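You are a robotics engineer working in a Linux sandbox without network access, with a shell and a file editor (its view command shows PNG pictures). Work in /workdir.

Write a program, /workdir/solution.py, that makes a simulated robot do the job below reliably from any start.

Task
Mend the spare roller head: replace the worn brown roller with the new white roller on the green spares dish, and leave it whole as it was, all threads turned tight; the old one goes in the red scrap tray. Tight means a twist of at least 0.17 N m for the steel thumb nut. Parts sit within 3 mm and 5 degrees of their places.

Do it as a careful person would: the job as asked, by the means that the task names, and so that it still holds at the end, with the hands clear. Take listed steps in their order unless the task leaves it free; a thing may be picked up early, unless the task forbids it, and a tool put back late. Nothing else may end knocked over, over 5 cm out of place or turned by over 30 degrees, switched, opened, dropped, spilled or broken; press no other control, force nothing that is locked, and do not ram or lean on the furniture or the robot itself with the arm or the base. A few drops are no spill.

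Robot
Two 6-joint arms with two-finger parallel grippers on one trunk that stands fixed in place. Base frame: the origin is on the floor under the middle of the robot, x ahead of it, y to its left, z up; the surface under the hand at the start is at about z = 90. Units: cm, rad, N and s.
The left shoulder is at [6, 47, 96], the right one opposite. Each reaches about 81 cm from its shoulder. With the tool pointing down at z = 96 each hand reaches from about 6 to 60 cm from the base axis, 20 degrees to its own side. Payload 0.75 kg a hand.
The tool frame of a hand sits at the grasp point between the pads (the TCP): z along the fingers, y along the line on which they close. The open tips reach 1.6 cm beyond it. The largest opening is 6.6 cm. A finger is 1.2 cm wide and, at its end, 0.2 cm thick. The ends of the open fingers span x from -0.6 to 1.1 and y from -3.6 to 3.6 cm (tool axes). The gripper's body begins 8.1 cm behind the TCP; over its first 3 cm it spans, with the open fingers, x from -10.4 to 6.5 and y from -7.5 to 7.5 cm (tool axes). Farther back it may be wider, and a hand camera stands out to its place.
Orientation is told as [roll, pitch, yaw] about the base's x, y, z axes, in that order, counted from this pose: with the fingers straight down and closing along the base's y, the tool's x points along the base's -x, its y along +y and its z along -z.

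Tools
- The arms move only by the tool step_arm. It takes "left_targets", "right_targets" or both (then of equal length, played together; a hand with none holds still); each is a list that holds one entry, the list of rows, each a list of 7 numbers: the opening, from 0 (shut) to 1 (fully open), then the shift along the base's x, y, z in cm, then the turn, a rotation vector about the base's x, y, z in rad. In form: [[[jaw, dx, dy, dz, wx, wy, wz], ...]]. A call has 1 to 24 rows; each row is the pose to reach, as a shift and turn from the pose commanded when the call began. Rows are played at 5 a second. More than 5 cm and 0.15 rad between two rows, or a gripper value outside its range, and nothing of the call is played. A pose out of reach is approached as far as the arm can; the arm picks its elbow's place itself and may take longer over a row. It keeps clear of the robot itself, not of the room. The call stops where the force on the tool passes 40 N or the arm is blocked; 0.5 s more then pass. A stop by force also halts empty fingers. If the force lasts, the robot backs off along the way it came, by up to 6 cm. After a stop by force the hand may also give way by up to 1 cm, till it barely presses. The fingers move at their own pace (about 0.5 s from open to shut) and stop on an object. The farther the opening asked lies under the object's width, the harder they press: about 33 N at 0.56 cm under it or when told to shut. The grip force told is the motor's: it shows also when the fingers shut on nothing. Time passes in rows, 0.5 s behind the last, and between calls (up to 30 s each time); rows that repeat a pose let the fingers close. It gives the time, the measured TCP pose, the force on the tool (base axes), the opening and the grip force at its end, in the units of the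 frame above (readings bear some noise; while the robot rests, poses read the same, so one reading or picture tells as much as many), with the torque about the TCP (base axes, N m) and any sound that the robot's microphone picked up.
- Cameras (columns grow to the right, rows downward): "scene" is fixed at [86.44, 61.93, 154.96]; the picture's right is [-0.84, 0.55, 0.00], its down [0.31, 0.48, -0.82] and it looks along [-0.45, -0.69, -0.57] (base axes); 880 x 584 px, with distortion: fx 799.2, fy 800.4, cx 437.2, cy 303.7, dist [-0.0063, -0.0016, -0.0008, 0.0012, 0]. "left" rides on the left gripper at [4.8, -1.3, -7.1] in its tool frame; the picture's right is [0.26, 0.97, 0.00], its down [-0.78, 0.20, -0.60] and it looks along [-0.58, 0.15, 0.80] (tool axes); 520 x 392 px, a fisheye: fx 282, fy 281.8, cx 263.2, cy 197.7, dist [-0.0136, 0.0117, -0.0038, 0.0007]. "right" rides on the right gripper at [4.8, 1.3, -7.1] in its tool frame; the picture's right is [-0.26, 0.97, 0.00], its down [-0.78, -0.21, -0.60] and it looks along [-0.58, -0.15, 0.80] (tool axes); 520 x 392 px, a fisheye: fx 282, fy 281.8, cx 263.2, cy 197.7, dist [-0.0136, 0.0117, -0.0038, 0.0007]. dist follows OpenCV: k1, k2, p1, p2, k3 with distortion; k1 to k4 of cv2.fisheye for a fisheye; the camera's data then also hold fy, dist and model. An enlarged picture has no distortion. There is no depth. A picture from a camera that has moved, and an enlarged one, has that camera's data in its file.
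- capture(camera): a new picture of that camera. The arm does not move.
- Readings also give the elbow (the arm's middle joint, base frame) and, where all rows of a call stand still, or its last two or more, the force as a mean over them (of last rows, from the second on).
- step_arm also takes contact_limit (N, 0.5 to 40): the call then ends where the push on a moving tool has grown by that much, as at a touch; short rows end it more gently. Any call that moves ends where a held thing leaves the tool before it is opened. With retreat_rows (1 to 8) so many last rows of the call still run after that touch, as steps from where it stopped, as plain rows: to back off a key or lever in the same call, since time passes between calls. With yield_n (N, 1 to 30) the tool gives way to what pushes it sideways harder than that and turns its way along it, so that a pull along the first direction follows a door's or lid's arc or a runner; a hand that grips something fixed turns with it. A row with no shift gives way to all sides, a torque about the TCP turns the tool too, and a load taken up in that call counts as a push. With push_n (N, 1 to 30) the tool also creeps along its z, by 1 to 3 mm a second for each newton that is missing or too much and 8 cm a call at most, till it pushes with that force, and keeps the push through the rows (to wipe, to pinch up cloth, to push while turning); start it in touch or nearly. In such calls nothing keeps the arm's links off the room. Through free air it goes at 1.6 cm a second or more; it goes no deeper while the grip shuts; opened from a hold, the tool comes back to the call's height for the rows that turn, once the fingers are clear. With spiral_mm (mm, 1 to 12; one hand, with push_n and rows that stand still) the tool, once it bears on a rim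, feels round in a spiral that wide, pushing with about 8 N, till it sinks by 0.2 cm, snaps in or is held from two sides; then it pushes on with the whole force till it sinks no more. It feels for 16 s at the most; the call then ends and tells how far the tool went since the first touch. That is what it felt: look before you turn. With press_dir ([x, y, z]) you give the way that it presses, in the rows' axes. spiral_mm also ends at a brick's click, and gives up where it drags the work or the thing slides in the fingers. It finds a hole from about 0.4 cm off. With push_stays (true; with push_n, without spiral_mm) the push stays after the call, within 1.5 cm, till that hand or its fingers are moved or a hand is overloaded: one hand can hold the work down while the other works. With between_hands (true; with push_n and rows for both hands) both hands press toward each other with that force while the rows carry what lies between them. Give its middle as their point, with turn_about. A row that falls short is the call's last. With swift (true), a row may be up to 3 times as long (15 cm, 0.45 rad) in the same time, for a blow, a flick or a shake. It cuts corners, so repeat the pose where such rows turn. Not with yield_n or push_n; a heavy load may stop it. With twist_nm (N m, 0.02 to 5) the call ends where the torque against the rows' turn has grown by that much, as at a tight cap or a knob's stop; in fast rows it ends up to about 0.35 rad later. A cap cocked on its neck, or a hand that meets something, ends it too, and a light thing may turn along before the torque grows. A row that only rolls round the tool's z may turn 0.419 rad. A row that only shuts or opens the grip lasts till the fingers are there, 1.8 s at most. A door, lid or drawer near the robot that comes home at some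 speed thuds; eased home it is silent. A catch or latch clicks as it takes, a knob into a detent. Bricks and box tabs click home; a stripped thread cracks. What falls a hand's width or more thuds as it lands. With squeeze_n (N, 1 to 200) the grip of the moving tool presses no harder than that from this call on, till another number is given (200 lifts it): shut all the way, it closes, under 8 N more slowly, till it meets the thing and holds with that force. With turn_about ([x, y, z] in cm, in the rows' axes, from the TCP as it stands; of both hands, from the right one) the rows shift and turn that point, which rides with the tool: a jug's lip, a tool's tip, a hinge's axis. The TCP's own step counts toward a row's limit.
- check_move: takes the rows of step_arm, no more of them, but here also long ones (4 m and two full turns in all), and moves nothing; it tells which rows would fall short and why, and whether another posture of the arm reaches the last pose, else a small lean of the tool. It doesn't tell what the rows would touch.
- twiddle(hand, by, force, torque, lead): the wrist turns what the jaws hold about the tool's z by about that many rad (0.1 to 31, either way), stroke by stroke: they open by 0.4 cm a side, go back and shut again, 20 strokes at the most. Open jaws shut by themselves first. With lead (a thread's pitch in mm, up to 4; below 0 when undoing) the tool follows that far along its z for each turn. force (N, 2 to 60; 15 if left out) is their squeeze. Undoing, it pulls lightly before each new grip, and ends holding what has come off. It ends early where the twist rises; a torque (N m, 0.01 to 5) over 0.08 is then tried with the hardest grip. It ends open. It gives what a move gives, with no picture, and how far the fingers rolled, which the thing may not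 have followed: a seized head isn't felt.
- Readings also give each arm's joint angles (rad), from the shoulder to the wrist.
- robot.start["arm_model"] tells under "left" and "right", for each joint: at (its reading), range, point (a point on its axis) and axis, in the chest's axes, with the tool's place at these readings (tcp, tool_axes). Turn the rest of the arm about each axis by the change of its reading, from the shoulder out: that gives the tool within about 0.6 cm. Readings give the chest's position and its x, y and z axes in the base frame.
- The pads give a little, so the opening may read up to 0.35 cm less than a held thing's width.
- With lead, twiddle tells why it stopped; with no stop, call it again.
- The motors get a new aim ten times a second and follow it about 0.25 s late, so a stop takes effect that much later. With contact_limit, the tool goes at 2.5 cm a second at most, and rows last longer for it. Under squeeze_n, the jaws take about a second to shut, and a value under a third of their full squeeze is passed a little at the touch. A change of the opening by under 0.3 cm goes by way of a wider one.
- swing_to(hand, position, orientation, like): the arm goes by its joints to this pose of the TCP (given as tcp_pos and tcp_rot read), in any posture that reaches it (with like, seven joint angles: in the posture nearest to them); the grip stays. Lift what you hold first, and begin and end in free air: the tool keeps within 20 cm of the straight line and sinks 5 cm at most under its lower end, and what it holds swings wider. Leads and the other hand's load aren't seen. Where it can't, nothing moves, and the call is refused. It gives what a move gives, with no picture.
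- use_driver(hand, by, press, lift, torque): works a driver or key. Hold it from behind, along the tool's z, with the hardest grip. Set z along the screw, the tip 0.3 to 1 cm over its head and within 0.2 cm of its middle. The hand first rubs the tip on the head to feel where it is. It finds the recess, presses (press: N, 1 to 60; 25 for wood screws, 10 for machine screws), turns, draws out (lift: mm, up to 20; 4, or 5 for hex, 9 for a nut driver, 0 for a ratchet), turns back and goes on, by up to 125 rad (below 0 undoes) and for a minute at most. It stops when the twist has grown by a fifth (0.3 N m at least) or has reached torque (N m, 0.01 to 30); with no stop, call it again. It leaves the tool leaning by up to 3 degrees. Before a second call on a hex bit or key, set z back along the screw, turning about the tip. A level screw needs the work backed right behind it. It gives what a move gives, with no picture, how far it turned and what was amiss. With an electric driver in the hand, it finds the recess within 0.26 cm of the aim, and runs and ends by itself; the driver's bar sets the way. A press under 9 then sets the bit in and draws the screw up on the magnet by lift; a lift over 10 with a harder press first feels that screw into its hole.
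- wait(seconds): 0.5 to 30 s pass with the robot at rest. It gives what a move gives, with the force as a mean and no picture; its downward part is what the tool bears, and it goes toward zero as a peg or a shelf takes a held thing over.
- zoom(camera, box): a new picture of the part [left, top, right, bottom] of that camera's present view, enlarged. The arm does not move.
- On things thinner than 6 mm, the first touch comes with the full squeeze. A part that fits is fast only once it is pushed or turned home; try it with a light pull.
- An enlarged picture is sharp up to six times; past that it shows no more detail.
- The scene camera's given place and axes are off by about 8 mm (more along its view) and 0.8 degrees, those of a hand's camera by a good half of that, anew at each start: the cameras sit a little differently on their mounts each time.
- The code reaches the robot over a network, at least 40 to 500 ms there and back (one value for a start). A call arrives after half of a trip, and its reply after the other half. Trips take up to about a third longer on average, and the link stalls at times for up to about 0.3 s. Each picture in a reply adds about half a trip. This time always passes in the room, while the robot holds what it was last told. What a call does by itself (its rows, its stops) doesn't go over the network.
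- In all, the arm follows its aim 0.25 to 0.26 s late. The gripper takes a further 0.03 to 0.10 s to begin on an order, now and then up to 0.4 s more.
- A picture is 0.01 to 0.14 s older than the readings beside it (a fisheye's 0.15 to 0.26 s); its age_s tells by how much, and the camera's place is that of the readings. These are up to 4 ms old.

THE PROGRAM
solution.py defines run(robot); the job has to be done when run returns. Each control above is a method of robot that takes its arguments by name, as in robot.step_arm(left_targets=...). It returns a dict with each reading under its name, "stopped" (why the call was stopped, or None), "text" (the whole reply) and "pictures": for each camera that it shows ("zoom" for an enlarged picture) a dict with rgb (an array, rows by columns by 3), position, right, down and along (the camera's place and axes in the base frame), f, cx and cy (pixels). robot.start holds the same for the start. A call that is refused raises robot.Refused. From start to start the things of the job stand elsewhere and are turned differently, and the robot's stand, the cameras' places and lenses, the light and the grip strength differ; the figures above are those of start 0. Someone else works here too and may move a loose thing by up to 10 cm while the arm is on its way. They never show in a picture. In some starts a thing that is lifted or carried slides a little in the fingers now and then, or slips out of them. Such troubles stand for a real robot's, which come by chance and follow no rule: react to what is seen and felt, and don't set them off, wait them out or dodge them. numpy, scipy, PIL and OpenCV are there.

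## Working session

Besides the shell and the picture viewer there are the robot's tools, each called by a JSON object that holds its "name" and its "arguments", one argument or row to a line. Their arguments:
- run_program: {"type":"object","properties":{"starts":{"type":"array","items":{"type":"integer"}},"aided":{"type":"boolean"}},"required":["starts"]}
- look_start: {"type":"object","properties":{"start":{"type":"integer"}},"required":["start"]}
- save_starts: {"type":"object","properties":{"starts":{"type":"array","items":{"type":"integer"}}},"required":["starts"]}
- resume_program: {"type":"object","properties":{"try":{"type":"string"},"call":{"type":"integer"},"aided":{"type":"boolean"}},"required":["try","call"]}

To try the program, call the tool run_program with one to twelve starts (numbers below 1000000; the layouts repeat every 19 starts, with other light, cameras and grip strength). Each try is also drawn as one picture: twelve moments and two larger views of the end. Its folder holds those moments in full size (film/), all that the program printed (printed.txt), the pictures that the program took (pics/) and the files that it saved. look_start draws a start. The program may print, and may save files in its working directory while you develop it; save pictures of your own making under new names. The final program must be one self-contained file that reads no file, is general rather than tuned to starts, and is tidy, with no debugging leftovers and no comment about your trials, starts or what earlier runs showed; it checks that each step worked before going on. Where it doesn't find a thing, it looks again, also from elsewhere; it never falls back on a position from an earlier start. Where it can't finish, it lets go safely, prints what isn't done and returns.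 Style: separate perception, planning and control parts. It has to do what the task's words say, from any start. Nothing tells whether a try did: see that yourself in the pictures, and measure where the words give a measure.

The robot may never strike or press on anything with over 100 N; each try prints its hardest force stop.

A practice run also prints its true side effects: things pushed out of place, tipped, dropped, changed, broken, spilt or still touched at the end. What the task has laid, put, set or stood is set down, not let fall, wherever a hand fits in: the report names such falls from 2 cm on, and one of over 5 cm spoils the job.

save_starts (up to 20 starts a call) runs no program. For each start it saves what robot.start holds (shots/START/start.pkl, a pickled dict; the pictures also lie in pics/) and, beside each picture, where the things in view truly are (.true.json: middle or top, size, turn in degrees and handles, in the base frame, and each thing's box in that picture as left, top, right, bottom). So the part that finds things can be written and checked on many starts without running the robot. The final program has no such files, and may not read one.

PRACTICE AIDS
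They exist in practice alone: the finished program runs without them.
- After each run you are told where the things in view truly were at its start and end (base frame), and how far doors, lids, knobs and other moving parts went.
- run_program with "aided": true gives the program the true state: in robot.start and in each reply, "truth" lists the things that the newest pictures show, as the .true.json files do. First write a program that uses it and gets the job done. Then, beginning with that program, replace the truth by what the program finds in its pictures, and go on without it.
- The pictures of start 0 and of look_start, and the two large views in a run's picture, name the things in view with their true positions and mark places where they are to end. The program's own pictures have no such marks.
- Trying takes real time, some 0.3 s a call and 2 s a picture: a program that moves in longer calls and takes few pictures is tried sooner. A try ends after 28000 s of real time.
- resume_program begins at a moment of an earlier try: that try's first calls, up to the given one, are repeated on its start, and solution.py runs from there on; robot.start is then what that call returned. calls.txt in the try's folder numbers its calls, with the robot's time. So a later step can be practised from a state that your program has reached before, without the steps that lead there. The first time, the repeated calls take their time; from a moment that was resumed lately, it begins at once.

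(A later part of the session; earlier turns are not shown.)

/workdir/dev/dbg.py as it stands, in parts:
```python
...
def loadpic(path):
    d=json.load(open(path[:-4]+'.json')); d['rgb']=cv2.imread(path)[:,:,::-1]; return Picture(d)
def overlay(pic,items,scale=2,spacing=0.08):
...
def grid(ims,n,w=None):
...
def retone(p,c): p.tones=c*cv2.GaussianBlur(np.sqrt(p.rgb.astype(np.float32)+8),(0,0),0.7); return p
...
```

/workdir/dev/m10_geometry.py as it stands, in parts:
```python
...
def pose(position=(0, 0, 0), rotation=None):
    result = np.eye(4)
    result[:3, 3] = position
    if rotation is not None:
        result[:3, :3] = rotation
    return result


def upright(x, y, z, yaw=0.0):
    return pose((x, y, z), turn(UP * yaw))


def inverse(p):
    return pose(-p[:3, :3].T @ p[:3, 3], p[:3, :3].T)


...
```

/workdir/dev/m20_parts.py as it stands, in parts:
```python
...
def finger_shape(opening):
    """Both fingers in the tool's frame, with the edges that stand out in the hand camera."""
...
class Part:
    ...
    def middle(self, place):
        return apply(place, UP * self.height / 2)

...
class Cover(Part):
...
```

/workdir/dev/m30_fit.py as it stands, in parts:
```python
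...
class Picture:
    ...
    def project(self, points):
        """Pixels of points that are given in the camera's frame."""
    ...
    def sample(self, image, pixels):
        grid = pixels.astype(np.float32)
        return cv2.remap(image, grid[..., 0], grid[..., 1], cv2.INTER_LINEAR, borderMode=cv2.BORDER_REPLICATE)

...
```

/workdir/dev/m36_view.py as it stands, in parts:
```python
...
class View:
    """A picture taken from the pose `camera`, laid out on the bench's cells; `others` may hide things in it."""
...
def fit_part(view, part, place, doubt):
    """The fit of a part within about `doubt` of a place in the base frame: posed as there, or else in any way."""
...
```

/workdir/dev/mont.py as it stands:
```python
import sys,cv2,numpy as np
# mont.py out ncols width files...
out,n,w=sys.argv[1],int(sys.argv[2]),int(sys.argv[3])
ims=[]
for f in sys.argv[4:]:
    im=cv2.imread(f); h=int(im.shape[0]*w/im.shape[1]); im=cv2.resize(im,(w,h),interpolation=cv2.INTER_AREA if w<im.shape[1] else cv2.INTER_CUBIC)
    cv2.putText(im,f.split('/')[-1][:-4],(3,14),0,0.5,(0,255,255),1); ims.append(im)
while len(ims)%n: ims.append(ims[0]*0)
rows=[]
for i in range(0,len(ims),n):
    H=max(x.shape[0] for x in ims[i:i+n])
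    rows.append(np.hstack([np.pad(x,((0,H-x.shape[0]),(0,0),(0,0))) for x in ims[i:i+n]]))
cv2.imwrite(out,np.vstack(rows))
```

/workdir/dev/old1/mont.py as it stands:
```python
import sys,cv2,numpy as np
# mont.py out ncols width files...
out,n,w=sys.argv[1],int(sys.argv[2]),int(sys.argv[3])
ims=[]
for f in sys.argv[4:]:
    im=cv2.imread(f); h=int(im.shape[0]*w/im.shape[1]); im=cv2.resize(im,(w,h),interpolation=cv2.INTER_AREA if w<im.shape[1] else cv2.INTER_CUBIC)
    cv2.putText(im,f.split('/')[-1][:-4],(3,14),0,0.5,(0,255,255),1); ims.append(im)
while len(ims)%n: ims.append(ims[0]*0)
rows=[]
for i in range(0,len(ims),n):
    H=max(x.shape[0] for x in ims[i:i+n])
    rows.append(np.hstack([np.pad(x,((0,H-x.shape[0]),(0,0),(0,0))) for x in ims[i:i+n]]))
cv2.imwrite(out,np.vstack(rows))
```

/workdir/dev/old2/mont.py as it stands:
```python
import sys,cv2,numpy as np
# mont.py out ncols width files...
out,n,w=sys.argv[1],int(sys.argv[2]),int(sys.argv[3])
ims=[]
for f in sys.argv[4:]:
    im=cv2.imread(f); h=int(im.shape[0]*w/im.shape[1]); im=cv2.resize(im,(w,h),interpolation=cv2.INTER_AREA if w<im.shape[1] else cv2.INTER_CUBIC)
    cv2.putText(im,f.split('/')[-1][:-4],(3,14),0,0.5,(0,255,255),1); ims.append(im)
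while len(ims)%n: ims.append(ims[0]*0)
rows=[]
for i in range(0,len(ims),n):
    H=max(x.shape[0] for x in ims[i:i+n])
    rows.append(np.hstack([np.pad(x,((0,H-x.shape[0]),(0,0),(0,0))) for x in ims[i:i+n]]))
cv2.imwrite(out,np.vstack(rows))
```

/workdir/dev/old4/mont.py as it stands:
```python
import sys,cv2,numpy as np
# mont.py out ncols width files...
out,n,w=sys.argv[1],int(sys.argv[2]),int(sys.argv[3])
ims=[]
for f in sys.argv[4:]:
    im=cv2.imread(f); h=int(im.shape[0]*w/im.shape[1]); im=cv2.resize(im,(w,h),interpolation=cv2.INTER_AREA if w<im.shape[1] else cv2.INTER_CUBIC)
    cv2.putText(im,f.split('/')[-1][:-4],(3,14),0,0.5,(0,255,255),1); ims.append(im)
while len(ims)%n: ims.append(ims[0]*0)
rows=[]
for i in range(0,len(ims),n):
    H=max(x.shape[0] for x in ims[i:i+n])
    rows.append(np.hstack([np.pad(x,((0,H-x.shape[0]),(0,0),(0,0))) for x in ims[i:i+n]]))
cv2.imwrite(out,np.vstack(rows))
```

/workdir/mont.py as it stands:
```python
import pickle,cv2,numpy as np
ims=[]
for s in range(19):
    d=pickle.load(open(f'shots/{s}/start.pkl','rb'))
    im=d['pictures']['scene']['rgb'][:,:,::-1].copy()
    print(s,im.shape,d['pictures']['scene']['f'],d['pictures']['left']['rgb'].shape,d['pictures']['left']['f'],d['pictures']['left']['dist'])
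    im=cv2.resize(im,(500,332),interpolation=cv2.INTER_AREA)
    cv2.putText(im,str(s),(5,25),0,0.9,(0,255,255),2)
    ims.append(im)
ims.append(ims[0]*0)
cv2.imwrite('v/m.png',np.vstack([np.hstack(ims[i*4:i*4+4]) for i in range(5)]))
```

{"name": "run_program", "arguments": {
  "starts": [55,56,57,58,59,60,61,62,63,64,65,66]
}}

```text
start 55: the program ran to its end; ended at 672 s after 367 calls; force stops 0; side effects: none; picture: runs/038_start55/film.png
truly, at the start (base frame, cm): white roller middle [51.8, 19.2, 91.1], turned 137.0 degrees; black rotor plate middle [38.0, 20.0, 96.8], turned -90.0 degrees; clear head cover middle [38.0, 20.0, 97.0], turned -90.0 degrees; steel thumb nut middle [38.0, 25.2, 98.2], turned -90.0 degrees; steel thumb nut middle [38.0, 14.8, 98.2], turned -90.0 degrees; worn brown roller middle [35.9, 20.0, 94.7], turned -90.0 degrees; red scrap tray top [44.9, -3.5, 90.4], turned -58.0 degrees; spare roller head middle [38.0, 20.0, 94.2], turned -90.0 degrees; pump plug middle [50.7, -27.7, 107.0], turned -90.0 degrees; memory module middle [68.8, 44.1, 93.3], turned -116.0 degrees; memory module middle [67.9, 47.2, 91.9], turned -116.0 degrees; memory module middle [68.5, 46.0, 91.9], turned -116.0 degrees; memory module middle [69.9, 43.7, 92.0], turned -116.0 degrees; flow cell middle [71.8, 32.2, 94.3], turned -112.0 degrees; slotted board rack middle [69.4, 45.3, 91.5], turned -116.0 degrees; white vent plug middle [75.8, 39.8, 103.4], turned -90.0 degrees
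truly, at the end (base frame, cm): white roller middle [35.9, 20.0, 94.7], turned 150.0 degrees; white roller middle [39.0, 21.8, 94.7], turned -90.0 degrees; black rotor plate middle [38.0, 20.0, 96.8], turned -90.0 degrees; clear head cover middle [38.1, 19.9, 97.0], turned -89.0 degrees; steel thumb nut middle [38.0, 25.2, 98.2], turned 127.0 degrees; steel thumb nut middle [38.0, 14.8, 98.2], turned 129.0 degrees; worn brown roller middle [44.9, -3.4, 91.5], turned -135.0 degrees; red scrap tray top [44.9, -3.5, 90.4], turned -58.0 degrees; pump plug middle [50.7, -27.7, 107.0], turned -90.0 degrees; spare roller head middle [38.0, 20.0, 94.2], turned -90.0 degrees; green spares dish middle [33.8, 7.1, 90.4], turned -91.0 degrees; red scrap tray middle [44.9, -3.5, 91.2], turned -58.0 degrees
truly, parts that move: white tube clamp turns from 0 (shut) to 60 (open) degrees: -0 at the start, -0 to -0 on the way, -0 at the end
A thumb nut is tight: the wrist read a twist of 0.33 N m.
A thumb nut is tight: the wrist read a twist of 0.41 N m.
The roller head is mended.

start 56: the program ran to its end; ended at 806 s after 391 calls; force stops 0; side effects: none; picture: runs/038_start56/film.png
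truly, at the start (base frame, cm): white roller middle [35.5, 20.4, 91.1], turned 62.0 degrees; black rotor plate middle [43.0, 20.0, 96.8], turned -90.0 degrees; clear head cover middle [43.0, 20.0, 97.0], turned -90.0 degrees; steel thumb nut middle [43.0, 25.2, 98.2], turned -90.0 degrees; steel thumb nut middle [43.0, 14.8, 98.2], turned -90.0 degrees; worn brown roller middle [40.9, 20.0, 94.7], turned -90.0 degrees; red scrap tray top [41.9, -4.8, 90.4], turned -96.0 degrees; spare roller head middle [43.0, 20.0, 94.2], turned -90.0 degrees; pump plug middle [55.7, -27.7, 107.0], turned -90.0 degrees; green spares dish middle [40.1, 5.2, 90.4], turned -94.0 degrees; red scrap tray middle [41.9, -4.8, 91.2], turned -96.0 degrees
truly, at the end (base frame, cm): white roller middle [40.8, 20.0, 94.7], turned 57.0 degrees; white roller middle [43.9, 18.2, 94.7], turned -90.0 degrees; black rotor plate middle [42.9, 20.0, 96.8], turned -91.0 degrees; clear head cover middle [42.9, 20.0, 97.0], turned -90.0 degrees; steel thumb nut middle [42.9, 25.2, 98.2], turned 127.0 degrees; steel thumb nut middle [42.8, 14.8, 98.2], turned 139.0 degrees; worn brown roller middle [42.5, -4.6, 91.5], turned -153.0 degrees; red scrap tray top [41.9, -4.9, 90.4], turned -96.0 degrees; pump plug middle [55.7, -27.7, 107.0], turned -90.0 degrees; spare roller head middle [42.9, 20.0, 94.2], turned -90.0 degrees; green spares dish middle [40.1, 5.2, 90.4], turned -94.0 degrees; red scrap tray middle [41.9, -4.9, 91.2], turned -96.0 degrees
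truly, parts that move: white tube clamp turns from 0 (shut) to 60 (open) degrees: -0 at the start, -0 to -0 on the way, -0 at the end; right reagent cupboard door turns from 0 (shut) to 108 (open) degrees: 0 at the start, 0 to 0 on the way, 0 at the end; left reagent cupboard door turns from 0 (shut) to 108 (open) degrees: 0 at the start, 0 to 0 on the way, 0 at the end
A thumb nut is tight: the wrist read a twist of 0.42 N m.
Setback: the thumb nut slipped out of the fingers.
A thumb nut is tight: the wrist read a twist of 0.35 N m.
The roller head is mended.

start 57: the program ran to its end; ended at 702 s after 368 calls; force stops 0; side effects: none; picture: runs/038_start57/film.png
truly, at the start (base frame, cm): white roller middle [39.2, 1.2, 91.1], turned -51.0 degrees; black rotor plate middle [38.0, 15.0, 96.8], turned -90.0 degrees; clear head cover middle [38.0, 15.0, 97.0], turned -90.0 degrees; steel thumb nut middle [38.0, 20.2, 98.2], turned -90.0 degrees; steel thumb nut middle [38.0, 9.8, 98.2], turned -90.0 degrees; worn brown roller middle [35.9, 15.0, 94.7], turned -90.0 degrees; red scrap tray top [34.8, -7.7, 90.4], turned -96.0 degrees; spare roller head middle [38.0, 15.0, 94.2], turned -90.0 degrees; pump plug middle [50.7, -32.7, 107.0], turned -90.0 degrees; green spares dish middle [32.5, 2.9, 90.4], turned -85.0 degrees; red scrap tray middle [34.8, -7.7, 91.2], turned -96.0 degrees; laptop memory module middle [63.6, 9.3, 90.5], turned 72.0 degrees; memory module middle [65.1, 11.0, 90.2], turned -99.0 degrees
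truly, at the end (base frame, cm): white roller middle [35.9, 14.9, 94.7], turned -23.0 degrees; white roller middle [39.1, 13.2, 94.7], turned -90.0 degrees; black rotor plate middle [38.0, 14.9, 96.8], turned -90.0 degrees; clear head cover middle [38.1, 14.9, 97.0], turned -90.0 degrees; steel thumb nut middle [38.0, 20.2, 98.2], turned 142.0 degrees; steel thumb nut middle [38.0, 9.8, 98.2], turned 125.0 degrees; worn brown roller middle [34.7, -7.7, 91.5], turned -150.0 degrees; red scrap tray top [34.8, -7.7, 90.4], turned -96.0 degrees; pump plug middle [50.7, -32.7, 107.0], turned -90.0 degrees; spare roller head middle [38.0, 15.0, 94.2], turned -90.0 degrees; red scrap tray middle [34.8, -7.7, 91.2], turned -96.0 degrees; green spares dish middle [32.5, 2.9, 90.4], turned -85.0 degrees
truly, parts that move: right reagent cupboard door turns from 0 (shut) to 108 (open) degrees: 0 at the start, 0 to 0 on the way, 0 at the end
A thumb nut is tight: the wrist read a twist of 0.39 N m.
A thumb nut is tight: the wrist read a twist of 0.41 N m.
The roller head is mended.

start 58: the program ran to its end; ended at 705 s after 336 calls; force stops 0; side effects: none; picture: runs/038_start58/film.png
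truly, at the start (base frame, cm): white roller middle [42.8, 0.3, 91.1], turned 45.0 degrees; white roller middle [34.1, 13.2, 94.7], turned -90.0 degrees; white roller middle [34.1, 16.8, 94.7], turned -90.0 degrees; black rotor plate middle [33.0, 15.0, 96.8], turned -90.0 degrees; clear head cover middle [33.0, 15.0, 97.0], turned -90.0 degrees; steel thumb nut middle [33.0, 20.2, 98.2], turned -90.0 degrees; steel thumb nut middle [33.0, 9.8, 98.2], turned -90.0 degrees; worn brown roller middle [30.9, 15.0, 94.7], turned -90.0 degrees; red scrap tray top [35.2, -10.1, 90.4], turned -76.0 degrees; spare roller head middle [33.0, 15.0, 94.2], turned -90.0 degrees; pump plug middle [45.7, -32.7, 107.0], turned -90.0 degrees; green spares dish middle [31.1, 2.1, 90.4], turned -116.0 degrees; red scrap tray middle [35.2, -10.1, 91.2], turned -76.0 degrees; laptop memory module middle [58.6, 9.3, 90.5], turned 72.0 degrees; memory module middle [60.1, 11.0, 90.2], turned -99.0 degrees; memory module middle [63.3, 13.7, 90.1], turned -99.0 degrees
truly, at the end (base frame, cm): white roller middle [42.8, 0.3, 91.1], turned 45.0 degrees; white roller middle [34.0, 13.2, 94.7], turned -90.0 degrees; white roller middle [34.0, 16.9, 94.7], turned -90.0 degrees; black rotor plate middle [33.0, 15.0, 96.8], turned -90.0 degrees; clear head cover middle [41.0, 39.6, 90.4], turned -14.0 degrees; steel thumb nut middle [35.5, 29.1, 90.8], turned 146.0 degrees; steel thumb nut middle [42.5, 10.3, 90.8], turned -172.0 degrees; red scrap tray top [35.2, -10.1, 90.4], turned -76.0 degrees; pump plug middle [45.7, -32.7, 107.0], turned -90.0 degrees; spare roller head middle [33.0, 15.0, 94.2], turned -90.0 degrees; red scrap tray middle [35.2, -10.1, 91.2], turned -76.0 degrees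; green spares dish middle [31.1, 2.1, 90.4], turned -116.0 degrees; memory module middle [63.8, 39.1, 93.3], turned -116.0 degrees; memory module middle [62.9, 42.2, 91.9], turned -116.0 degrees; memory module middle [63.5, 41.0, 91.9], turned -116.0 degrees; flow cell middle [66.8, 27.2, 94.3], turned -112.0 degrees
Setback: the cover did not stay where it was put.
Setback: the cover is nowhere to be seen.
Setback: the cover is nowhere to be seen.
Setback: the cover is not where it was.
Setback: the cover is nowhere to be seen.
Not done: take the cover off (the cover is nowhere to be seen); take the rotor plate off; put the worn roller in the scrap tray; put the new roller on; put the rotor plate on; put the cover on; screw the thumb nut on tight; screw the thumb nut on tight; check that the worn roller is in the scrap tray

start 59: the program ran to its end; ended at 848 s after 396 calls; force stops 0; side effects: none; picture: runs/038_start59/film.png
truly, at the start (base frame, cm): white roller middle [36.3, 2.5, 91.1], turned -154.0 degrees; white roller middle [34.1, 16.8, 94.7], turned -90.0 degrees; black rotor plate middle [33.0, 15.0, 96.8], turned -90.0 degrees; clear head cover middle [33.0, 15.0, 97.0], turned -90.0 degrees; steel thumb nut middle [33.0, 20.2, 98.2], turned -90.0 degrees; steel thumb nut middle [33.0, 9.8, 98.2], turned -90.0 degrees; worn brown roller middle [30.9, 15.0, 94.7], turned -90.0 degrees; red scrap tray top [42.6, -8.2, 90.4], turned -70.0 degrees; spare roller head middle [33.0, 15.0, 94.2], turned -90.0 degrees; green spares dish middle [29.5, 2.5, 90.4], turned -90.0 degrees; red scrap tray middle [42.6, -8.2, 91.2], turned -70.0 degrees; pump plug middle [45.7, -32.7, 107.0], turned -90.0 degrees; laptop memory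 module middle [58.6, 9.3, 90.5], turned 72.0 degrees; memory module middle [60.1, 11.0, 90.2], turned -99.0 degrees; memory module middle [63.3, 13.7, 90.1], turned -99.0 degrees; thin PTFE tubing middle [68.2, 22.3, 97.2]
truly, at the end (base frame, cm): white roller middle [30.9, 15.0, 94.7], turned -112.0 degrees; white roller middle [34.0, 16.8, 94.7], turned -91.0 degrees; black rotor plate middle [33.0, 15.0, 96.8], turned -91.0 degrees; clear head cover middle [33.0, 14.9, 97.0], turned -91.0 degrees; steel thumb nut middle [33.1, 20.2, 98.2], turned 117.0 degrees; steel thumb nut middle [32.9, 9.8, 98.2], turned 126.0 degrees; worn brown roller middle [42.3, -8.8, 91.5], turned 132.0 degrees; red scrap tray top [42.6, -8.2, 90.4], turned -70.0 degrees; pump plug middle [45.7, -32.7, 107.0], turned -90.0 degrees; spare roller head middle [33.0, 15.0, 94.2], turned -91.0 degrees; red scrap tray middle [42.6, -8.2, 91.2], turned -70.0 degrees; green spares dish middle [29.5, 2.5, 90.4], turned -90.0 degrees; memory module middle [63.8, 39.1, 93.3], turned -116.0 degrees; memory module middle [62.9, 42.2, 91.9], turned -116.0 degrees
A thumb nut is tight: the wrist read a twist of 0.40 N m.
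A thumb nut is tight: the wrist read a twist of 0.35 N m.
The roller head is mended.

start 60: the program ran to its end; ended at 828 s after 420 calls; force stops 0; side effects: none; picture: runs/038_start60/film.png
truly, at the start (base frame, cm): white roller middle [41.4, -0.9, 91.1], turned 18.0 degrees; white roller middle [44.1, 11.8, 94.7], turned -90.0 degrees; black rotor plate middle [43.0, 10.0, 96.8], turned -90.0 degrees; clear head cover middle [43.0, 10.0, 97.0], turned -90.0 degrees; steel thumb nut middle [43.0, 15.2, 98.2], turned -90.0 degrees; steel thumb nut middle [43.0, 4.8, 98.2], turned -90.0 degrees; worn brown roller middle [40.9, 10.0, 94.7], turned -90.0 degrees; red scrap tray top [50.6, -6.7, 90.4], turned -119.0 degrees; green spares dish middle [39.1, -8.5, 90.4], turned -91.0 degrees; spare roller head middle [43.0, 10.0, 94.2], turned -90.0 degrees; red scrap tray middle [50.6, -6.7, 91.2], turned -119.0 degrees; pump plug middle [55.7, -37.7, 107.0], turned -90.0 degrees
truly, at the end (base frame, cm): white roller middle [40.7, 10.1, 94.7], turned -12.0 degrees; white roller middle [43.8, 8.2, 94.7], turned -91.0 degrees; white roller middle [43.8, 11.8, 94.7], turned -91.0 degrees; black rotor plate middle [42.8, 10.0, 96.8], turned -92.0 degrees; clear head cover middle [42.7, 10.0, 97.0], turned -92.0 degrees; steel thumb nut middle [42.8, 15.2, 98.2], turned 117.0 degrees; steel thumb nut middle [42.6, 4.8, 98.2], turned -174.0 degrees; worn brown roller middle [50.6, -6.7, 91.5], turned -136.0 degrees; red scrap tray top [50.6, -6.7, 90.4], turned -119.0 degrees; pump plug middle [55.7, -37.7, 107.0], turned -90.0 degrees; spare roller head middle [42.7, 10.0, 94.2], turned -91.0 degrees; green spares dish middle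 [39.1, -8.5, 90.4], turned -91.0 degrees; red scrap tray middle [50.6, -6.7, 91.2], turned -119.0 degrees
A thumb nut is tight: the wrist read a twist of 0.35 N m.
A thumb nut is tight: the wrist read a twist of 0.40 N m.
The roller head is mended.

start 61: the program ran to its end; ended at 769 s after 398 calls; force stops 0; side effects: none; picture: runs/038_start61/film.png
truly, at the start (base frame, cm): white roller middle [49.3, 10.4, 91.1], turned 84.0 degrees; white roller middle [39.1, 6.8, 94.7], turned -90.0 degrees; black rotor plate middle [38.0, 5.0, 96.8], turned -90.0 degrees; clear head cover middle [38.0, 5.0, 97.0], turned -90.0 degrees; steel thumb nut middle [38.0, 10.2, 98.2], turned -90.0 degrees; steel thumb nut middle [38.0, -0.2, 98.2], turned -90.0 degrees; worn brown roller middle [35.9, 5.0, 94.7], turned -90.0 degrees; red scrap tray top [37.4, -17.9, 90.4], turned -90.0 degrees; red scrap tray middle [37.4, -17.9, 91.2], turned -90.0 degrees; green spares dish middle [37.0, -7.7, 90.4], turned -101.0 degrees; spare roller head middle [38.0, 5.0, 94.2], turned -90.0 degrees; pump plug middle [50.7, -42.7, 107.0], turned -90.0 degrees; laptop memory module middle [63.6, -0.7, 90.5], turned 72.0 degrees
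truly, at the end (base frame, cm): white roller middle [36.0, 4.9, 94.7], turned 113.0 degrees; white roller middle [39.1, 3.1, 94.7], turned -89.0 degrees; white roller middle [39.0, 6.8, 94.7], turned -89.0 degrees; black rotor plate middle [38.0, 4.9, 96.8], turned -89.0 degrees; clear head cover middle [38.0, 4.8, 97.0], turned -89.0 degrees; steel thumb nut middle [38.0, 10.1, 98.2], turned 112.0 degrees; steel thumb nut middle [38.1, -0.3, 98.2], turned -119.0 degrees; worn brown roller middle [37.6, -17.6, 91.5], turned 63.0 degrees; red scrap tray top [37.4, -17.8, 90.4], turned -90.0 degrees; pump plug middle [50.7, -42.7, 107.0], turned -90.0 degrees; red scrap tray middle [37.4, -17.8, 91.2], turned -90.0 degrees; green spares dish middle [37.0, -7.7, 90.4], turned -101.0 degrees; spare roller head middle [38.0, 4.9, 94.2], turned -89.0 degrees
A thumb nut is tight: the wrist read a twist of 0.47 N m.
A thumb nut is tight: the wrist read a twist of 0.41 N m.
The roller head is mended.

start 62: the program ran to its end; ended at 831 s after 430 calls; force stops 0; side effects: none; picture: runs/038_start62/film.png
truly, at the start (base frame, cm): white roller middle [52.9, 7.2, 91.1], turned 156.0 degrees; white roller middle [49.1, 21.8, 94.7], turned -90.0 degrees; black rotor plate middle [48.0, 20.0, 96.8], turned -90.0 degrees; clear head cover middle [48.0, 20.0, 97.0], turned -90.0 degrees; steel thumb nut middle [48.0, 25.2, 98.2], turned -90.0 degrees; steel thumb nut middle [48.0, 14.8, 98.2], turned -90.0 degrees; red scrap tray top [50.7, -3.1, 90.4], turned -86.0 degrees; spare roller head middle [48.0, 20.0, 94.2], turned -90.0 degrees; green spares dish middle [45.3, 7.8, 90.4], turned -86.0 degrees; pump plug middle [60.7, -27.7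, 107.0], turned -90.0 degrees; red scrap tray middle [50.7, -3.1, 91.2], turned -86.0 degrees
truly, at the end (base frame, cm): white roller middle [45.9, 20.1, 94.7], turned 104.0 degrees; white roller middle [48.9, 18.3, 94.7], turned -91.0 degrees; white roller middle [49.0, 21.9, 94.7], turned -91.0 degrees; black rotor plate middle [48.0, 20.0, 96.8], turned -90.0 degrees; clear head cover middle [48.0, 20.0, 97.0], turned -90.0 degrees; steel thumb nut middle [48.0, 25.3, 98.2], turned 109.0 degrees; steel thumb nut middle [47.9, 14.9, 98.2], turned 113.0 degrees; worn brown roller middle [50.2, -3.9, 91.5], turned -167.0 degrees; red scrap tray top [50.6, -3.1, 90.4], turned -85.0 degrees; spare roller head middle [47.9, 20.1, 94.2], turned -91.0 degrees; pump plug middle [60.7, -27.7, 107.0], turned -90.0 degrees; green spares dish middle [45.3, 7.8, 90.4], turned -86.0 degrees
truly, parts that move: right reagent cupboard door turns from 0 (shut) to 108 (open) degrees: 0 at the start, 0 to 0 on the way, 0 at the end
Setback: the new roller is not where it was.
A thumb nut is tight: the wrist read a twist of 0.48 N m.
A thumb nut is tight: the wrist read a twist of 0.37 N m.
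The roller head is mended.

start 63: the program ran to its end; ended at 745 s after 421 calls; force stops 0; side effects: none; picture: runs/038_start63/film.png
truly, at the start (base frame, cm): white roller middle [53.4, 11.9, 91.1], turned 167.0 degrees; white roller middle [44.1, 8.2, 94.7], turned -90.0 degrees; white roller middle [44.1, 11.8, 94.7], turned -90.0 degrees; black rotor plate middle [43.0, 10.0, 96.8], turned -90.0 degrees; clear head cover middle [43.0, 10.0, 97.0], turned -90.0 degrees; steel thumb nut middle [43.0, 15.2, 98.2], turned -90.0 degrees; steel thumb nut middle [43.0, 4.8, 98.2], turned -90.0 degrees; red scrap tray top [49.3, -10.1, 90.4], turned -101.0 degrees; green spares dish middle [39.6, -6.2, 90.4], turned -84.0 degrees; spare roller head middle [43.0, 10.0, 94.2], turned -90.0 degrees; red scrap tray middle [49.3, -10.1, 91.2], turned -101.0 degrees; pump plug middle [55.7, -37.7, 107.0], turned -90.0 degrees
truly, at the end (base frame, cm): white roller middle [41.0, 9.9, 94.7], turned -76.0 degrees; white roller middle [44.1, 8.1, 94.7], turned -89.0 degrees; white roller middle [44.1, 11.7, 94.7], turned -89.0 degrees; black rotor plate middle [43.1, 9.9, 96.8], turned -89.0 degrees; clear head cover middle [43.1, 9.8, 97.0], turned -89.0 degrees; steel thumb nut middle [43.0, 15.1, 98.2], turned 141.0 degrees; steel thumb nut middle [43.1, 4.7, 98.2], turned -175.0 degrees; worn brown roller middle [48.6, -9.5, 91.5], turned 156.0 degrees; red scrap tray top [49.3, -10.1, 90.4], turned -101.0 degrees; pump plug middle [55.7, -37.7, 107.0], turned -90.0 degrees; spare roller head middle [43.0, 9.9, 94.2], turned -89.0 degrees; green spares dish middle [39.6, -6.2, 90.4], turned -84.0 degrees; red scrap tray middle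 [49.3, -10.1, 91.2], turned -101.0 degrees
A thumb nut is tight: the wrist read a twist of 0.32 N m.
A thumb nut is tight: the wrist read a twist of 0.41 N m.
The roller head is mended.

start 64: the program ran to its end; ended at 761 s after 410 calls; force stops 0; side effects: none; picture: runs/038_start64/film.png
truly, at the start (base frame, cm): white roller middle [33.4, -13.2, 91.1], turned 141.0 degrees; white roller middle [39.1, 3.2, 94.7], turned -90.0 degrees; white roller middle [39.1, 6.8, 94.7], turned -90.0 degrees; black rotor plate middle [38.0, 5.0, 96.8], turned -90.0 degrees; clear head cover middle [38.0, 5.0, 97.0], turned -90.0 degrees; steel thumb nut middle [38.0, 10.2, 98.2], turned -90.0 degrees; steel thumb nut middle [38.0, -0.2, 98.2], turned -90.0 degrees; red scrap tray top [44.3, -7.6, 90.4], turned 171.0 degrees; spare roller head middle [38.0, 5.0, 94.2], turned -90.0 degrees; green spares dish middle [34.5, -7.5, 90.4], turned -90.0 degrees; red scrap tray middle [44.3, -7.6, 91.2], turned 171.0 degrees; pump plug middle [50.7, -42.7, 107.0], turned -90.0 degrees; laptop memory module middle [63.6, -0.7, 90.5], turned 72.0 degrees
truly, at the end (base frame, cm): white roller middle [35.9, 5.0, 94.7], turned 123.0 degrees; white roller middle [39.1, 3.2, 94.7], turned -90.0 degrees; white roller middle [39.0, 6.8, 94.7], turned -90.0 degrees; black rotor plate middle [38.0, 5.0, 96.8], turned -90.0 degrees; clear head cover middle [38.1, 4.9, 97.0], turned -89.0 degrees; steel thumb nut middle [38.0, 10.2, 98.2], turned 103.0 degrees; steel thumb nut middle [38.0, -0.2, 98.2], turned -150.0 degrees; worn brown roller middle [44.4, -7.4, 91.5], turned -44.0 degrees; red scrap tray top [44.4, -7.5, 90.4], turned 171.0 degrees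; pump plug middle [50.7, -42.7, 107.0], turned -90.0 degrees; green spares dish middle [34.5, -7.5, 90.4], turned -90.0 degrees; spare roller head middle [38.0, 5.0, 94.2], turned -89.0 degrees; red scrap tray middle [44.4, -7.5, 91.2], turned 171.0 degrees
A thumb nut is tight: the wrist read a twist of 0.34 N m.
A thumb nut is tight: the wrist read a twist of 0.41 N m.
The roller head is mended.

start 65: the program ran to its end; ended at 767 s after 413 calls; force stops 0; side effects: none; picture: runs/038_start65/film.png
truly, at the start (base frame, cm): white roller middle [56.2, 19.2, 91.1], turned -111.0 degrees; white roller middle [44.1, 8.2, 94.7], turned -90.0 degrees; white roller middle [44.1, 11.8, 94.7], turned -90.0 degrees; black rotor plate middle [43.0, 10.0, 96.8], turned -90.0 degrees; clear head cover middle [43.0, 10.0, 97.0], turned -90.0 degrees; steel thumb nut middle [43.0, 15.2, 98.2], turned -90.0 degrees; steel thumb nut middle [43.0, 4.8, 98.2], turned -90.0 degrees; worn brown roller middle [40.9, 10.0, 94.7], turned -90.0 degrees; red scrap tray top [42.8, -13.9, 90.4], turned -55.0 degrees; spare roller head middle [43.0, 10.0, 94.2], turned -90.0 degrees; red scrap tray middle [42.8, -13.9, 91.2], turned -55.0 degrees; green spares dish middle [44.0, -2.1, 90.4], turned -90.0 degrees; pump plug middle [55.7, -37.7, 107.0], turned -90.0 degrees
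truly, at the end (base frame, cm): white roller middle [40.8, 10.0, 94.7], turned -43.0 degrees; white roller middle [44.0, 8.2, 94.7], turned -90.0 degrees; white roller middle [44.0, 11.8, 94.7], turned -90.0 degrees; black rotor plate middle [42.9, 10.0, 96.8], turned -90.0 degrees; clear head cover middle [42.9, 10.1, 97.0], turned -90.0 degrees; steel thumb nut middle [43.0, 15.2, 98.2], turned 123.0 degrees; steel thumb nut middle [42.9, 4.8, 98.2], turned -171.0 degrees; worn brown roller middle [43.3, -13.1, 91.5], turned 176.0 degrees; red scrap tray top [42.8, -13.9, 90.4], turned -55.0 degrees; pump plug middle [55.7, -37.7, 107.0], turned -90.0 degrees; red scrap tray middle [42.8, -13.9, 91.2], turned -55.0 degrees; spare roller head middle [42.9, 10.0, 94.2], turned -90.0 degrees; green spares dish middle [44.0, -2.1, 90.4], turned -90.0 degrees
A thumb nut is tight: the wrist read a twist of 0.44 N m.
A thumb nut is tight: the wrist read a twist of 0.39 N m.
The roller head is mended.

start 66: the program ran to its end; ended at 1108 s after 539 calls; force stops 0; side effects: none; picture: runs/038_start66/film.png
truly, at the start (base frame, cm): white roller middle [42.6, 24.7, 91.1], turned -114.0 degrees; white roller middle [49.1, 13.2, 94.7], turned -90.0 degrees; white roller middle [49.1, 16.8, 94.7], turned -90.0 degrees; black rotor plate middle [48.0, 15.0, 96.8], turned -90.0 degrees; clear head cover middle [48.0, 15.0, 97.0], turned -90.0 degrees; steel thumb nut middle [48.0, 20.2, 98.2], turned -90.0 degrees; steel thumb nut middle [48.0, 9.8, 98.2], turned -90.0 degrees; red scrap tray top [49.9, -11.2, 90.4], turned -110.0 degrees; spare roller head middle [48.0, 15.0, 94.2], turned -90.0 degrees; pump plug middle [60.7, -32.7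, 107.0], turned -90.0 degrees; green spares dish middle [46.5, 3.3, 90.4], turned -97.0 degrees
truly, at the end (base frame, cm): white roller middle [45.7, 15.0, 94.7], turned -81.0 degrees; white roller middle [48.9, 13.3, 94.7], turned -98.0 degrees; white roller middle [48.8, 17.0, 94.7], turned -88.0 degrees; black rotor plate middle [47.8, 15.1, 96.8], turned -88.0 degrees; clear head cover middle [47.7, 15.0, 97.0], turned -88.0 degrees; steel thumb nut middle [47.7, 20.3, 98.2], turned -23.0 degrees; steel thumb nut middle [48.0, 9.9, 98.2], turned -135.0 degrees; worn brown roller middle [50.7, -10.6, 91.5], turned 135.0 degrees; red scrap tray top [49.9, -11.2, 90.4], turned -110.0 degrees; pump plug middle [60.7, -32.7, 107.0], turned -90.0 degrees; spare roller head middle [47.8, 15.1, 94.2], turned -88.0 degrees; red scrap tray middle [49.9, -11.2, 91.2], turned -110.0 degrees; green spares dish middle [46.5, 3.3, 90.4], turned -97.0 degrees
A thumb nut is tight: the wrist read a twist of 0.33 N m.
Setback: a thumb nut has stuck on its stud.
A thumb nut is tight: the wrist read a twist of 0.35 N m.
The roller head is mended.
```

```bash
cd /workdir; cd runs/038_start58/pics; ls | grep png | tr '\n' ' ' | cut -c1-1300; echo; grep -v step_arm ../calls.txt | awk '{printf "%s:%d%s ",$1,$2,substr($4,1,1)}' | cut -c1-700
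```

```text
000_left.png 000_right.png 000_scene.png 004_left.png 007_left.png 009_zoom.png 012_left.png 014_left.png 016_left.png 019_left.png 020_zoom.png 021_zoom.png 023_zoom.png 025_left.png 028_left.png 030_left.png 032_left.png 036_right.png 038_zoom.png 041_right.png 043_right.png 046_zoom.png 051_left.png 054_left.png 055_zoom.png 056_zoom.png 061_right.png 062_zoom.png 064_zoom.png 065_zoom.png 068_zoom.png 070_zoom.png 075_left.png 076_zoom.png 121_zoom.png 124_left.png 125_zoom.png 131_zoom.png 134_left.png 135_zoom.png 177_zoom.png 179_left.png 180_zoom.png 186_zoom.png 188_left.png 193_zoom.png 197_left.png 198_zoom.png 204_zoom.png 206_left.png 209_left.png 211_left.png 213_left.png 215_left.png 217_left.png 219_left.png 221_left.png 225_right.png 229_left.png 230_zoom.png 231_left.png 232_zoom.png 233_zoom.png 234_zoom.png 236_zoom.png 238_left.png 239_zoom.png 240_left.png 241_zoom.png 243_zoom.png 244_zoom.png 245_zoom.png 248_zoom.png 250_zoom.png 254_left.png 256_left.png 258_left.png 260_left.png 263_left.png 265_left.png 267_left.png 269_left.png 273_right.png 276_left.png 277_zoom.png 278_left.png 279_zoom.png 280_zoom.png 282_zoom.png 283_zoom.png 285_left.png 286_zoom.png 287_left.png 288_zoom.png 290_zoom.png 291_zoom.png 292_zoom.png 294_zoom.png 296_zoom.png 299_l

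1:1s 2:2s 4:3c 6:13c 8:16z 10:19c 12:21c 14:22c 16:27c 17:32z 18:33z 19:34z 21:37c 23:39c 25:41c 27:43c 28:45s 30:46c 32:49z 34:52c 36:55c 38:58z 40:62s 42:64c 44:72c 45:75z 46:76z 48:80s 50:81c 51:84z 52:85z 53:86z 55:90z 57:93z 59:96s 61:99c 62:99z 97:185z 99:189c 100:189z 106:196z 108:201c 109:201z 145:289z 147:293c 148:293z 153:298z 155:304c 160:311z 163:318c 164:318z 170:324z 172:333c 174:334c 176:337c 178:338c 180:340c 182:342c 184:344c 186:345c 188:348s 190:350c 191:351s 193:353c 194:353z 195:354c 196:364z 197:370z 198:375z 199:381z 201:389c 202:390z 203:390c 204:399z 205:404z 206:408z 207:413z 209:420z 211:427z 213:434s 215:436c 217:437c 219:440c 221:442c 223:443c 225:445c 227:447c 2
```

```bash
cd /workdir/runs/038_start58/pics; python /workdir/dev/mont.py /workdir/v/a.png 5 290 193_zoom.png 197_left.png 198_zoom.png 204_zoom.png 206_left.png 209_left.png 211_left.png 213_left.png 215_left.png 217_left.png 219_left.png 221_left.png 229_left.png 254_left.png 256_left.png
```

```text
(no output)
```

View /workdir/v/a.png

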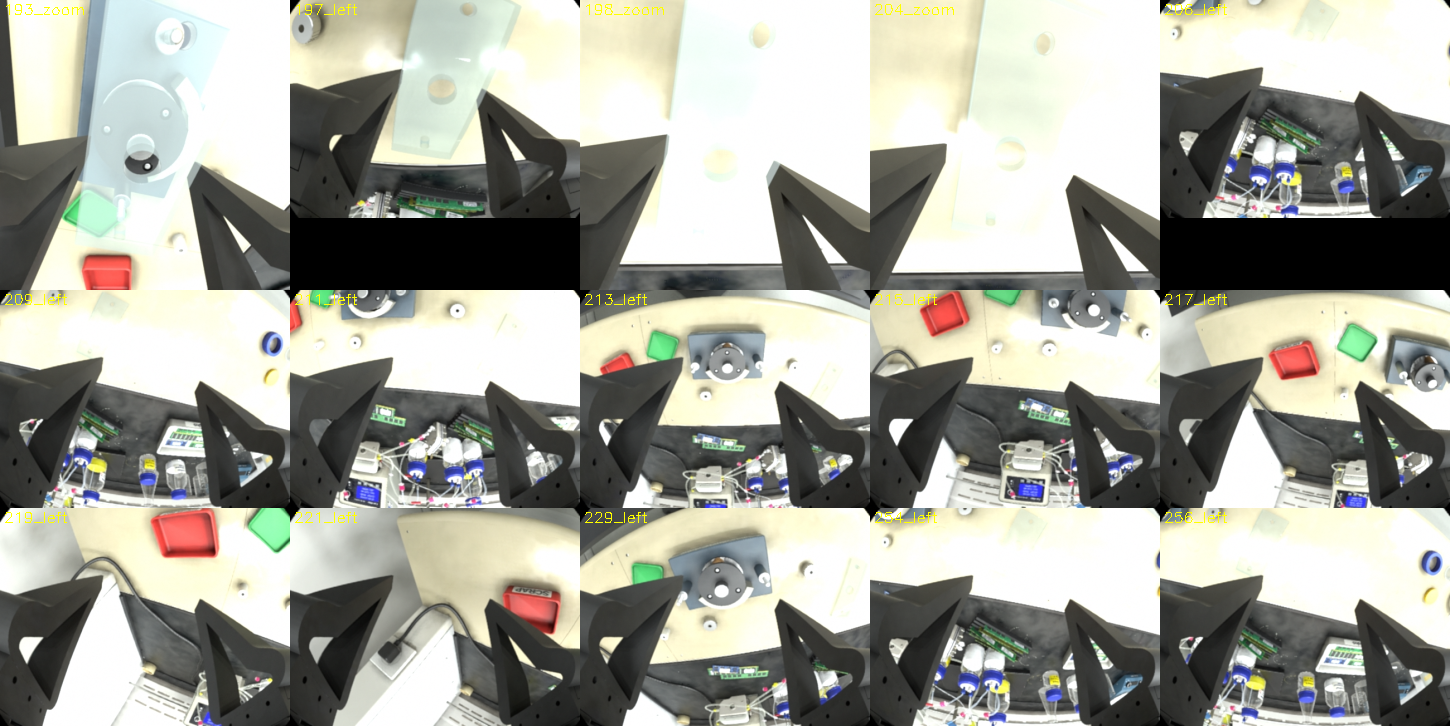

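```bash
cd /workdir/dev; cat > /tmp/a.py <<'E'
exec(open('dbg.py').read())
def pairs(run):
    fs=sorted(glob.glob('/workdir/runs/%s/pics/*.png'%run))
    for a,b in zip(fs,fs[1:]):
        if b.endswith('zoom.png') and not a.endswith(('zoom.png','scene.png')) and int(b.split('/')[-1][:3])==int(a.split('/')[-1][:3])+1:
            A,B=loadpic(a),loadpic(b)
            g=np.stack(np.meshgrid(np.arange(10,B.width,12),np.arange(10,B.height,12)),-1).astype(float)
            rays=B.rays(g)@B.place[:3,:3].T@A.place[:3,:3]
            ca=A.sample(A.rgb,A.project(rays)).astype(float)[...,1]; cb=B.sample(B.rgb,g).astype(float)[...,1]
            ok=(ca>30)&(cb>30)&(ca<240)&(cb<240)
            yield b.split('/')[-1][:3],np.median(cb[ok]/ca[ok]) if ok.sum()>20 else np.nan,A.rgb.mean(),B.rgb.mean(),(A.rgb.min(-1)>250).mean(),(B.rgb.min(-1)>250).mean()
for p in list(pairs('038_start58'))[:14]: print(p[0],np.array(p[1:]))
print(json.load(open('/workdir/runs/038_start58/pics/198_zoom.json')))
for run in sorted(os.listdir('/workdir/runs')):
    if run>='033' and not run.startswith(('034','035','036')):
        P=np.array([p[1:] for p in pairs(run)]); print(run,'ratio %.2f..%.2f'%(np.nanmin(P[:,0]),np.nanmax(P[:,0])),'mean %d..%d'%(P[:,1].min(),P[:,1].max()),'sat full %.2f zoom %.2f'%(P[:,3].max(),P[:,4].max()))
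E
python /tmp/a.py
```

```text
020 [  0.88  156.793  98.156   0.182   0.   ]
055 [  1.322 148.582 206.027   0.094   0.   ]
062 [  1.127 117.301 149.671   0.01    0.   ]
076 [  0.876 143.072 169.735   0.103   0.116]
125 [  1.32  151.703 193.661   0.145   0.252]
135 [  0.968 137.252 177.298   0.056   0.093]
180 [  1.095 142.844 176.398   0.092   0.147]
198 [  1.293 153.117 204.336   0.074   0.483]
230 [  1.278 150.29  194.075   0.099   0.405]
232 [  1.174 151.699 179.255   0.113   0.197]
239 [  1.231 147.988 191.508   0.088   0.371]
241 [  1.189 146.582 184.257   0.074   0.187]
277 [  1.423 143.996 198.462   0.063   0.487]
279 [  1.2   154.068 176.203   0.148   0.275]
{'position': [35.95, 39.62, 101.03], 'right': [-0.0027, 0.9993, -0.0374], 'down': [0.8086, 0.0243, 0.5877], 'along': [0.5883, -0.0286, -0.8081], 'f': 360.5, 'cx': 240.2, 'cy': 338.7, 'age_s': 0.228}
033_start31 ratio 0.75..1.30 mean 79..125 sat full 0.00 zoom 0.00
033_start32 ratio 0.65..1.00 mean 73..121 sat full 0.01 zoom 0.05
033_start33 ratio 0.61..1.11 mean 79..123 sat full 0.06 zoom 0.07
033_start34 ratio 0.68..1.11 mean 103..135 sat full 0.04 zoom 0.10
033_start35 ratio 0.76..1.17 mean 93..152 sat full 0.13 zoom 0.07
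033_start36 ratio 0.60..1.22 mean 105..138 sat full 0.05 zoom 0.07
033_start37 ratio 0.67..1.15 mean 63..100 sat full 0.00 zoom 0.00
033_start38 ratio 0.72..1.16 mean 95..136 sat full 0.05 zoom 0.06
033_start39 ratio 0.72..1.24 mean 103..135 sat full 0.09 zoom 0.10
033_start40 ratio 0.70..1.00 mean 76..112 sat full 0.02 zoom 0.04
033_start41 ratio 0.68..1.06 mean 93..140 sat full 0.03 zoom 0.00
033_start42 ratio 0.71..1.08 mean 64..108 sat full 0.00 zoom 0.00
037_start43 ratio 0.76..1.11 mean 87..119 sat full 0.02 zoom 0.05
037_start44 ratio 0.72..1.16 mean 88..119 sat full 0.04 zoom 0.02
037_start45 ratio 0.78..1.07 mean 80..109 sat full 0.01 zoom 0.01
037_start46 ratio 0.72..1.12 mean 79..126 sat full 0.01 zoom 0.02
037_start47 ratio 0.67..0.99 mean 73..120 sat full 0.01 zoom 0.02
037_start48 ratio 0.83..1.15 mean 79..105 sat full 0.01 zoom 0.02
037_start49 ratio 0.62..1.03 mean 84..120 sat full 0.02 zoom 0.06
037_start50 ratio 0.62..1.12 mean 73..124 sat full 0.00 zoom 0.00
037_start51 ratio 0.82..1.04 mean 61..100 sat full 0.01 zoom 0.00
037_start52 ratio 0.64..1.08 mean 93..118 sat full 0.02 zoom 0.06
037_start53 ratio 0.65..1.18 mean 97..128 sat full 0.04 zoom 0.03
037_start54 ratio 0.75..1.07 mean 91..125 sat full 0.01 zoom 0.01
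038_start55 ratio 0.87..1.11 mean 65..100 sat full 0.00 zoom 0.00
038_start56 ratio 0.70..1.14 mean 77..109 sat full 0.01 zoom 0.06
038_start57 ratio 0.66..1.05 mean 86..127 sat full 0.01 zoom 0.01
038_start58 ratio 0.86..1.42 mean 117..158 sat full 0.19 zoom 0.49
038_start59 ratio 0.65..1.12 mean 105..154 sat full 0.13 zoom 0.12
038_start60 ratio 0.75..0.99 mean 71..108 sat full 0.01 zoom 0.01
038_start61 ratio 0.72..1.08 mean 80..121 sat full 0.01 zoom 0.05
038_start62 ratio 0.73..1.14 mean 82..121 sat full 0.02 zoom 0.02
038_start63 ratio 0.69..1.01 mean 77..115 sat full 0.01 zoom 0.00
038_start64 ratio 0.77..1.16 mean 62..113 sat full 0.01 zoom 0.01
038_start65 ratio 0.69..1.21 mean 81..128 sat full 0.02 zoom 0.05
038_start66 ratio 0.75..1.06 mean 87..122 sat full 0.02 zoom 0.05
```

```bash
cd /workdir/dev; cat > /tmp/a.py <<'E'
exec(open('dbg.py').read())
ims=[]
def T(name,part,place,opening):
    p=loadpic('/workdir/runs/038_start58/pics/%s.png'%name); retone(p,part.contrast)
    j=loadpic('/workdir/runs/038_start58/pics/000_left.png')
    tool=pose((4.8,-1.3,-7.1),Rotation.from_matrix(np.c_[(0.26,0.97,0),(-0.78,0.2,-0.6),(-0.58,0.15,0.8)]).as_matrix())
    others=[(finger_shape(opening),inverse(tool),0.3)]
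    f=fit_part(View(p,p.place,others),part,place,2.5)
    print(name,'%.2f'%f.support,f.count,part.middle(p.place@f.place),'sat %.2f'%(p.rgb.min(-1)>250).mean(),'%.2f'%(p.rgb.max(-1)>250).mean())
    ims.append(overlay(p,[(part.shape(),f.place,others)],1))
c=Cover(0,0); c.lost=True
T('197_left',c,upright(41,39.6,92,np.radians(76)),5.4)
T('198_zoom',c,upright(41,39.6,92,np.radians(76)),5.4)
for n in('204_zoom','206_left','211_left','213_left'): T(n,c,upright(41,39.6,90,np.radians(76)),6.6)
cv2.imwrite('/workdir/v/a.png',grid(ims,3,480))
E
python /tmp/a.py
```

```text
197_left 0.66 762 [40.762 39.622 92.116] sat 0.07 0.22
198_zoom 0.40 623 [42.309 39.184 96.656] sat 0.48 0.65
204_zoom 0.53 586 [42.371 38.802 96.681] sat 0.36 0.65
206_left 0.30 959 [40.296 38.713 90.559] sat 0.23 0.40
211_left 0.19 1017 [40.265 38.696 90.618] sat 0.27 0.39
213_left 0.47 727 [40.295 38.734 89.514] sat 0.12 0.33
```

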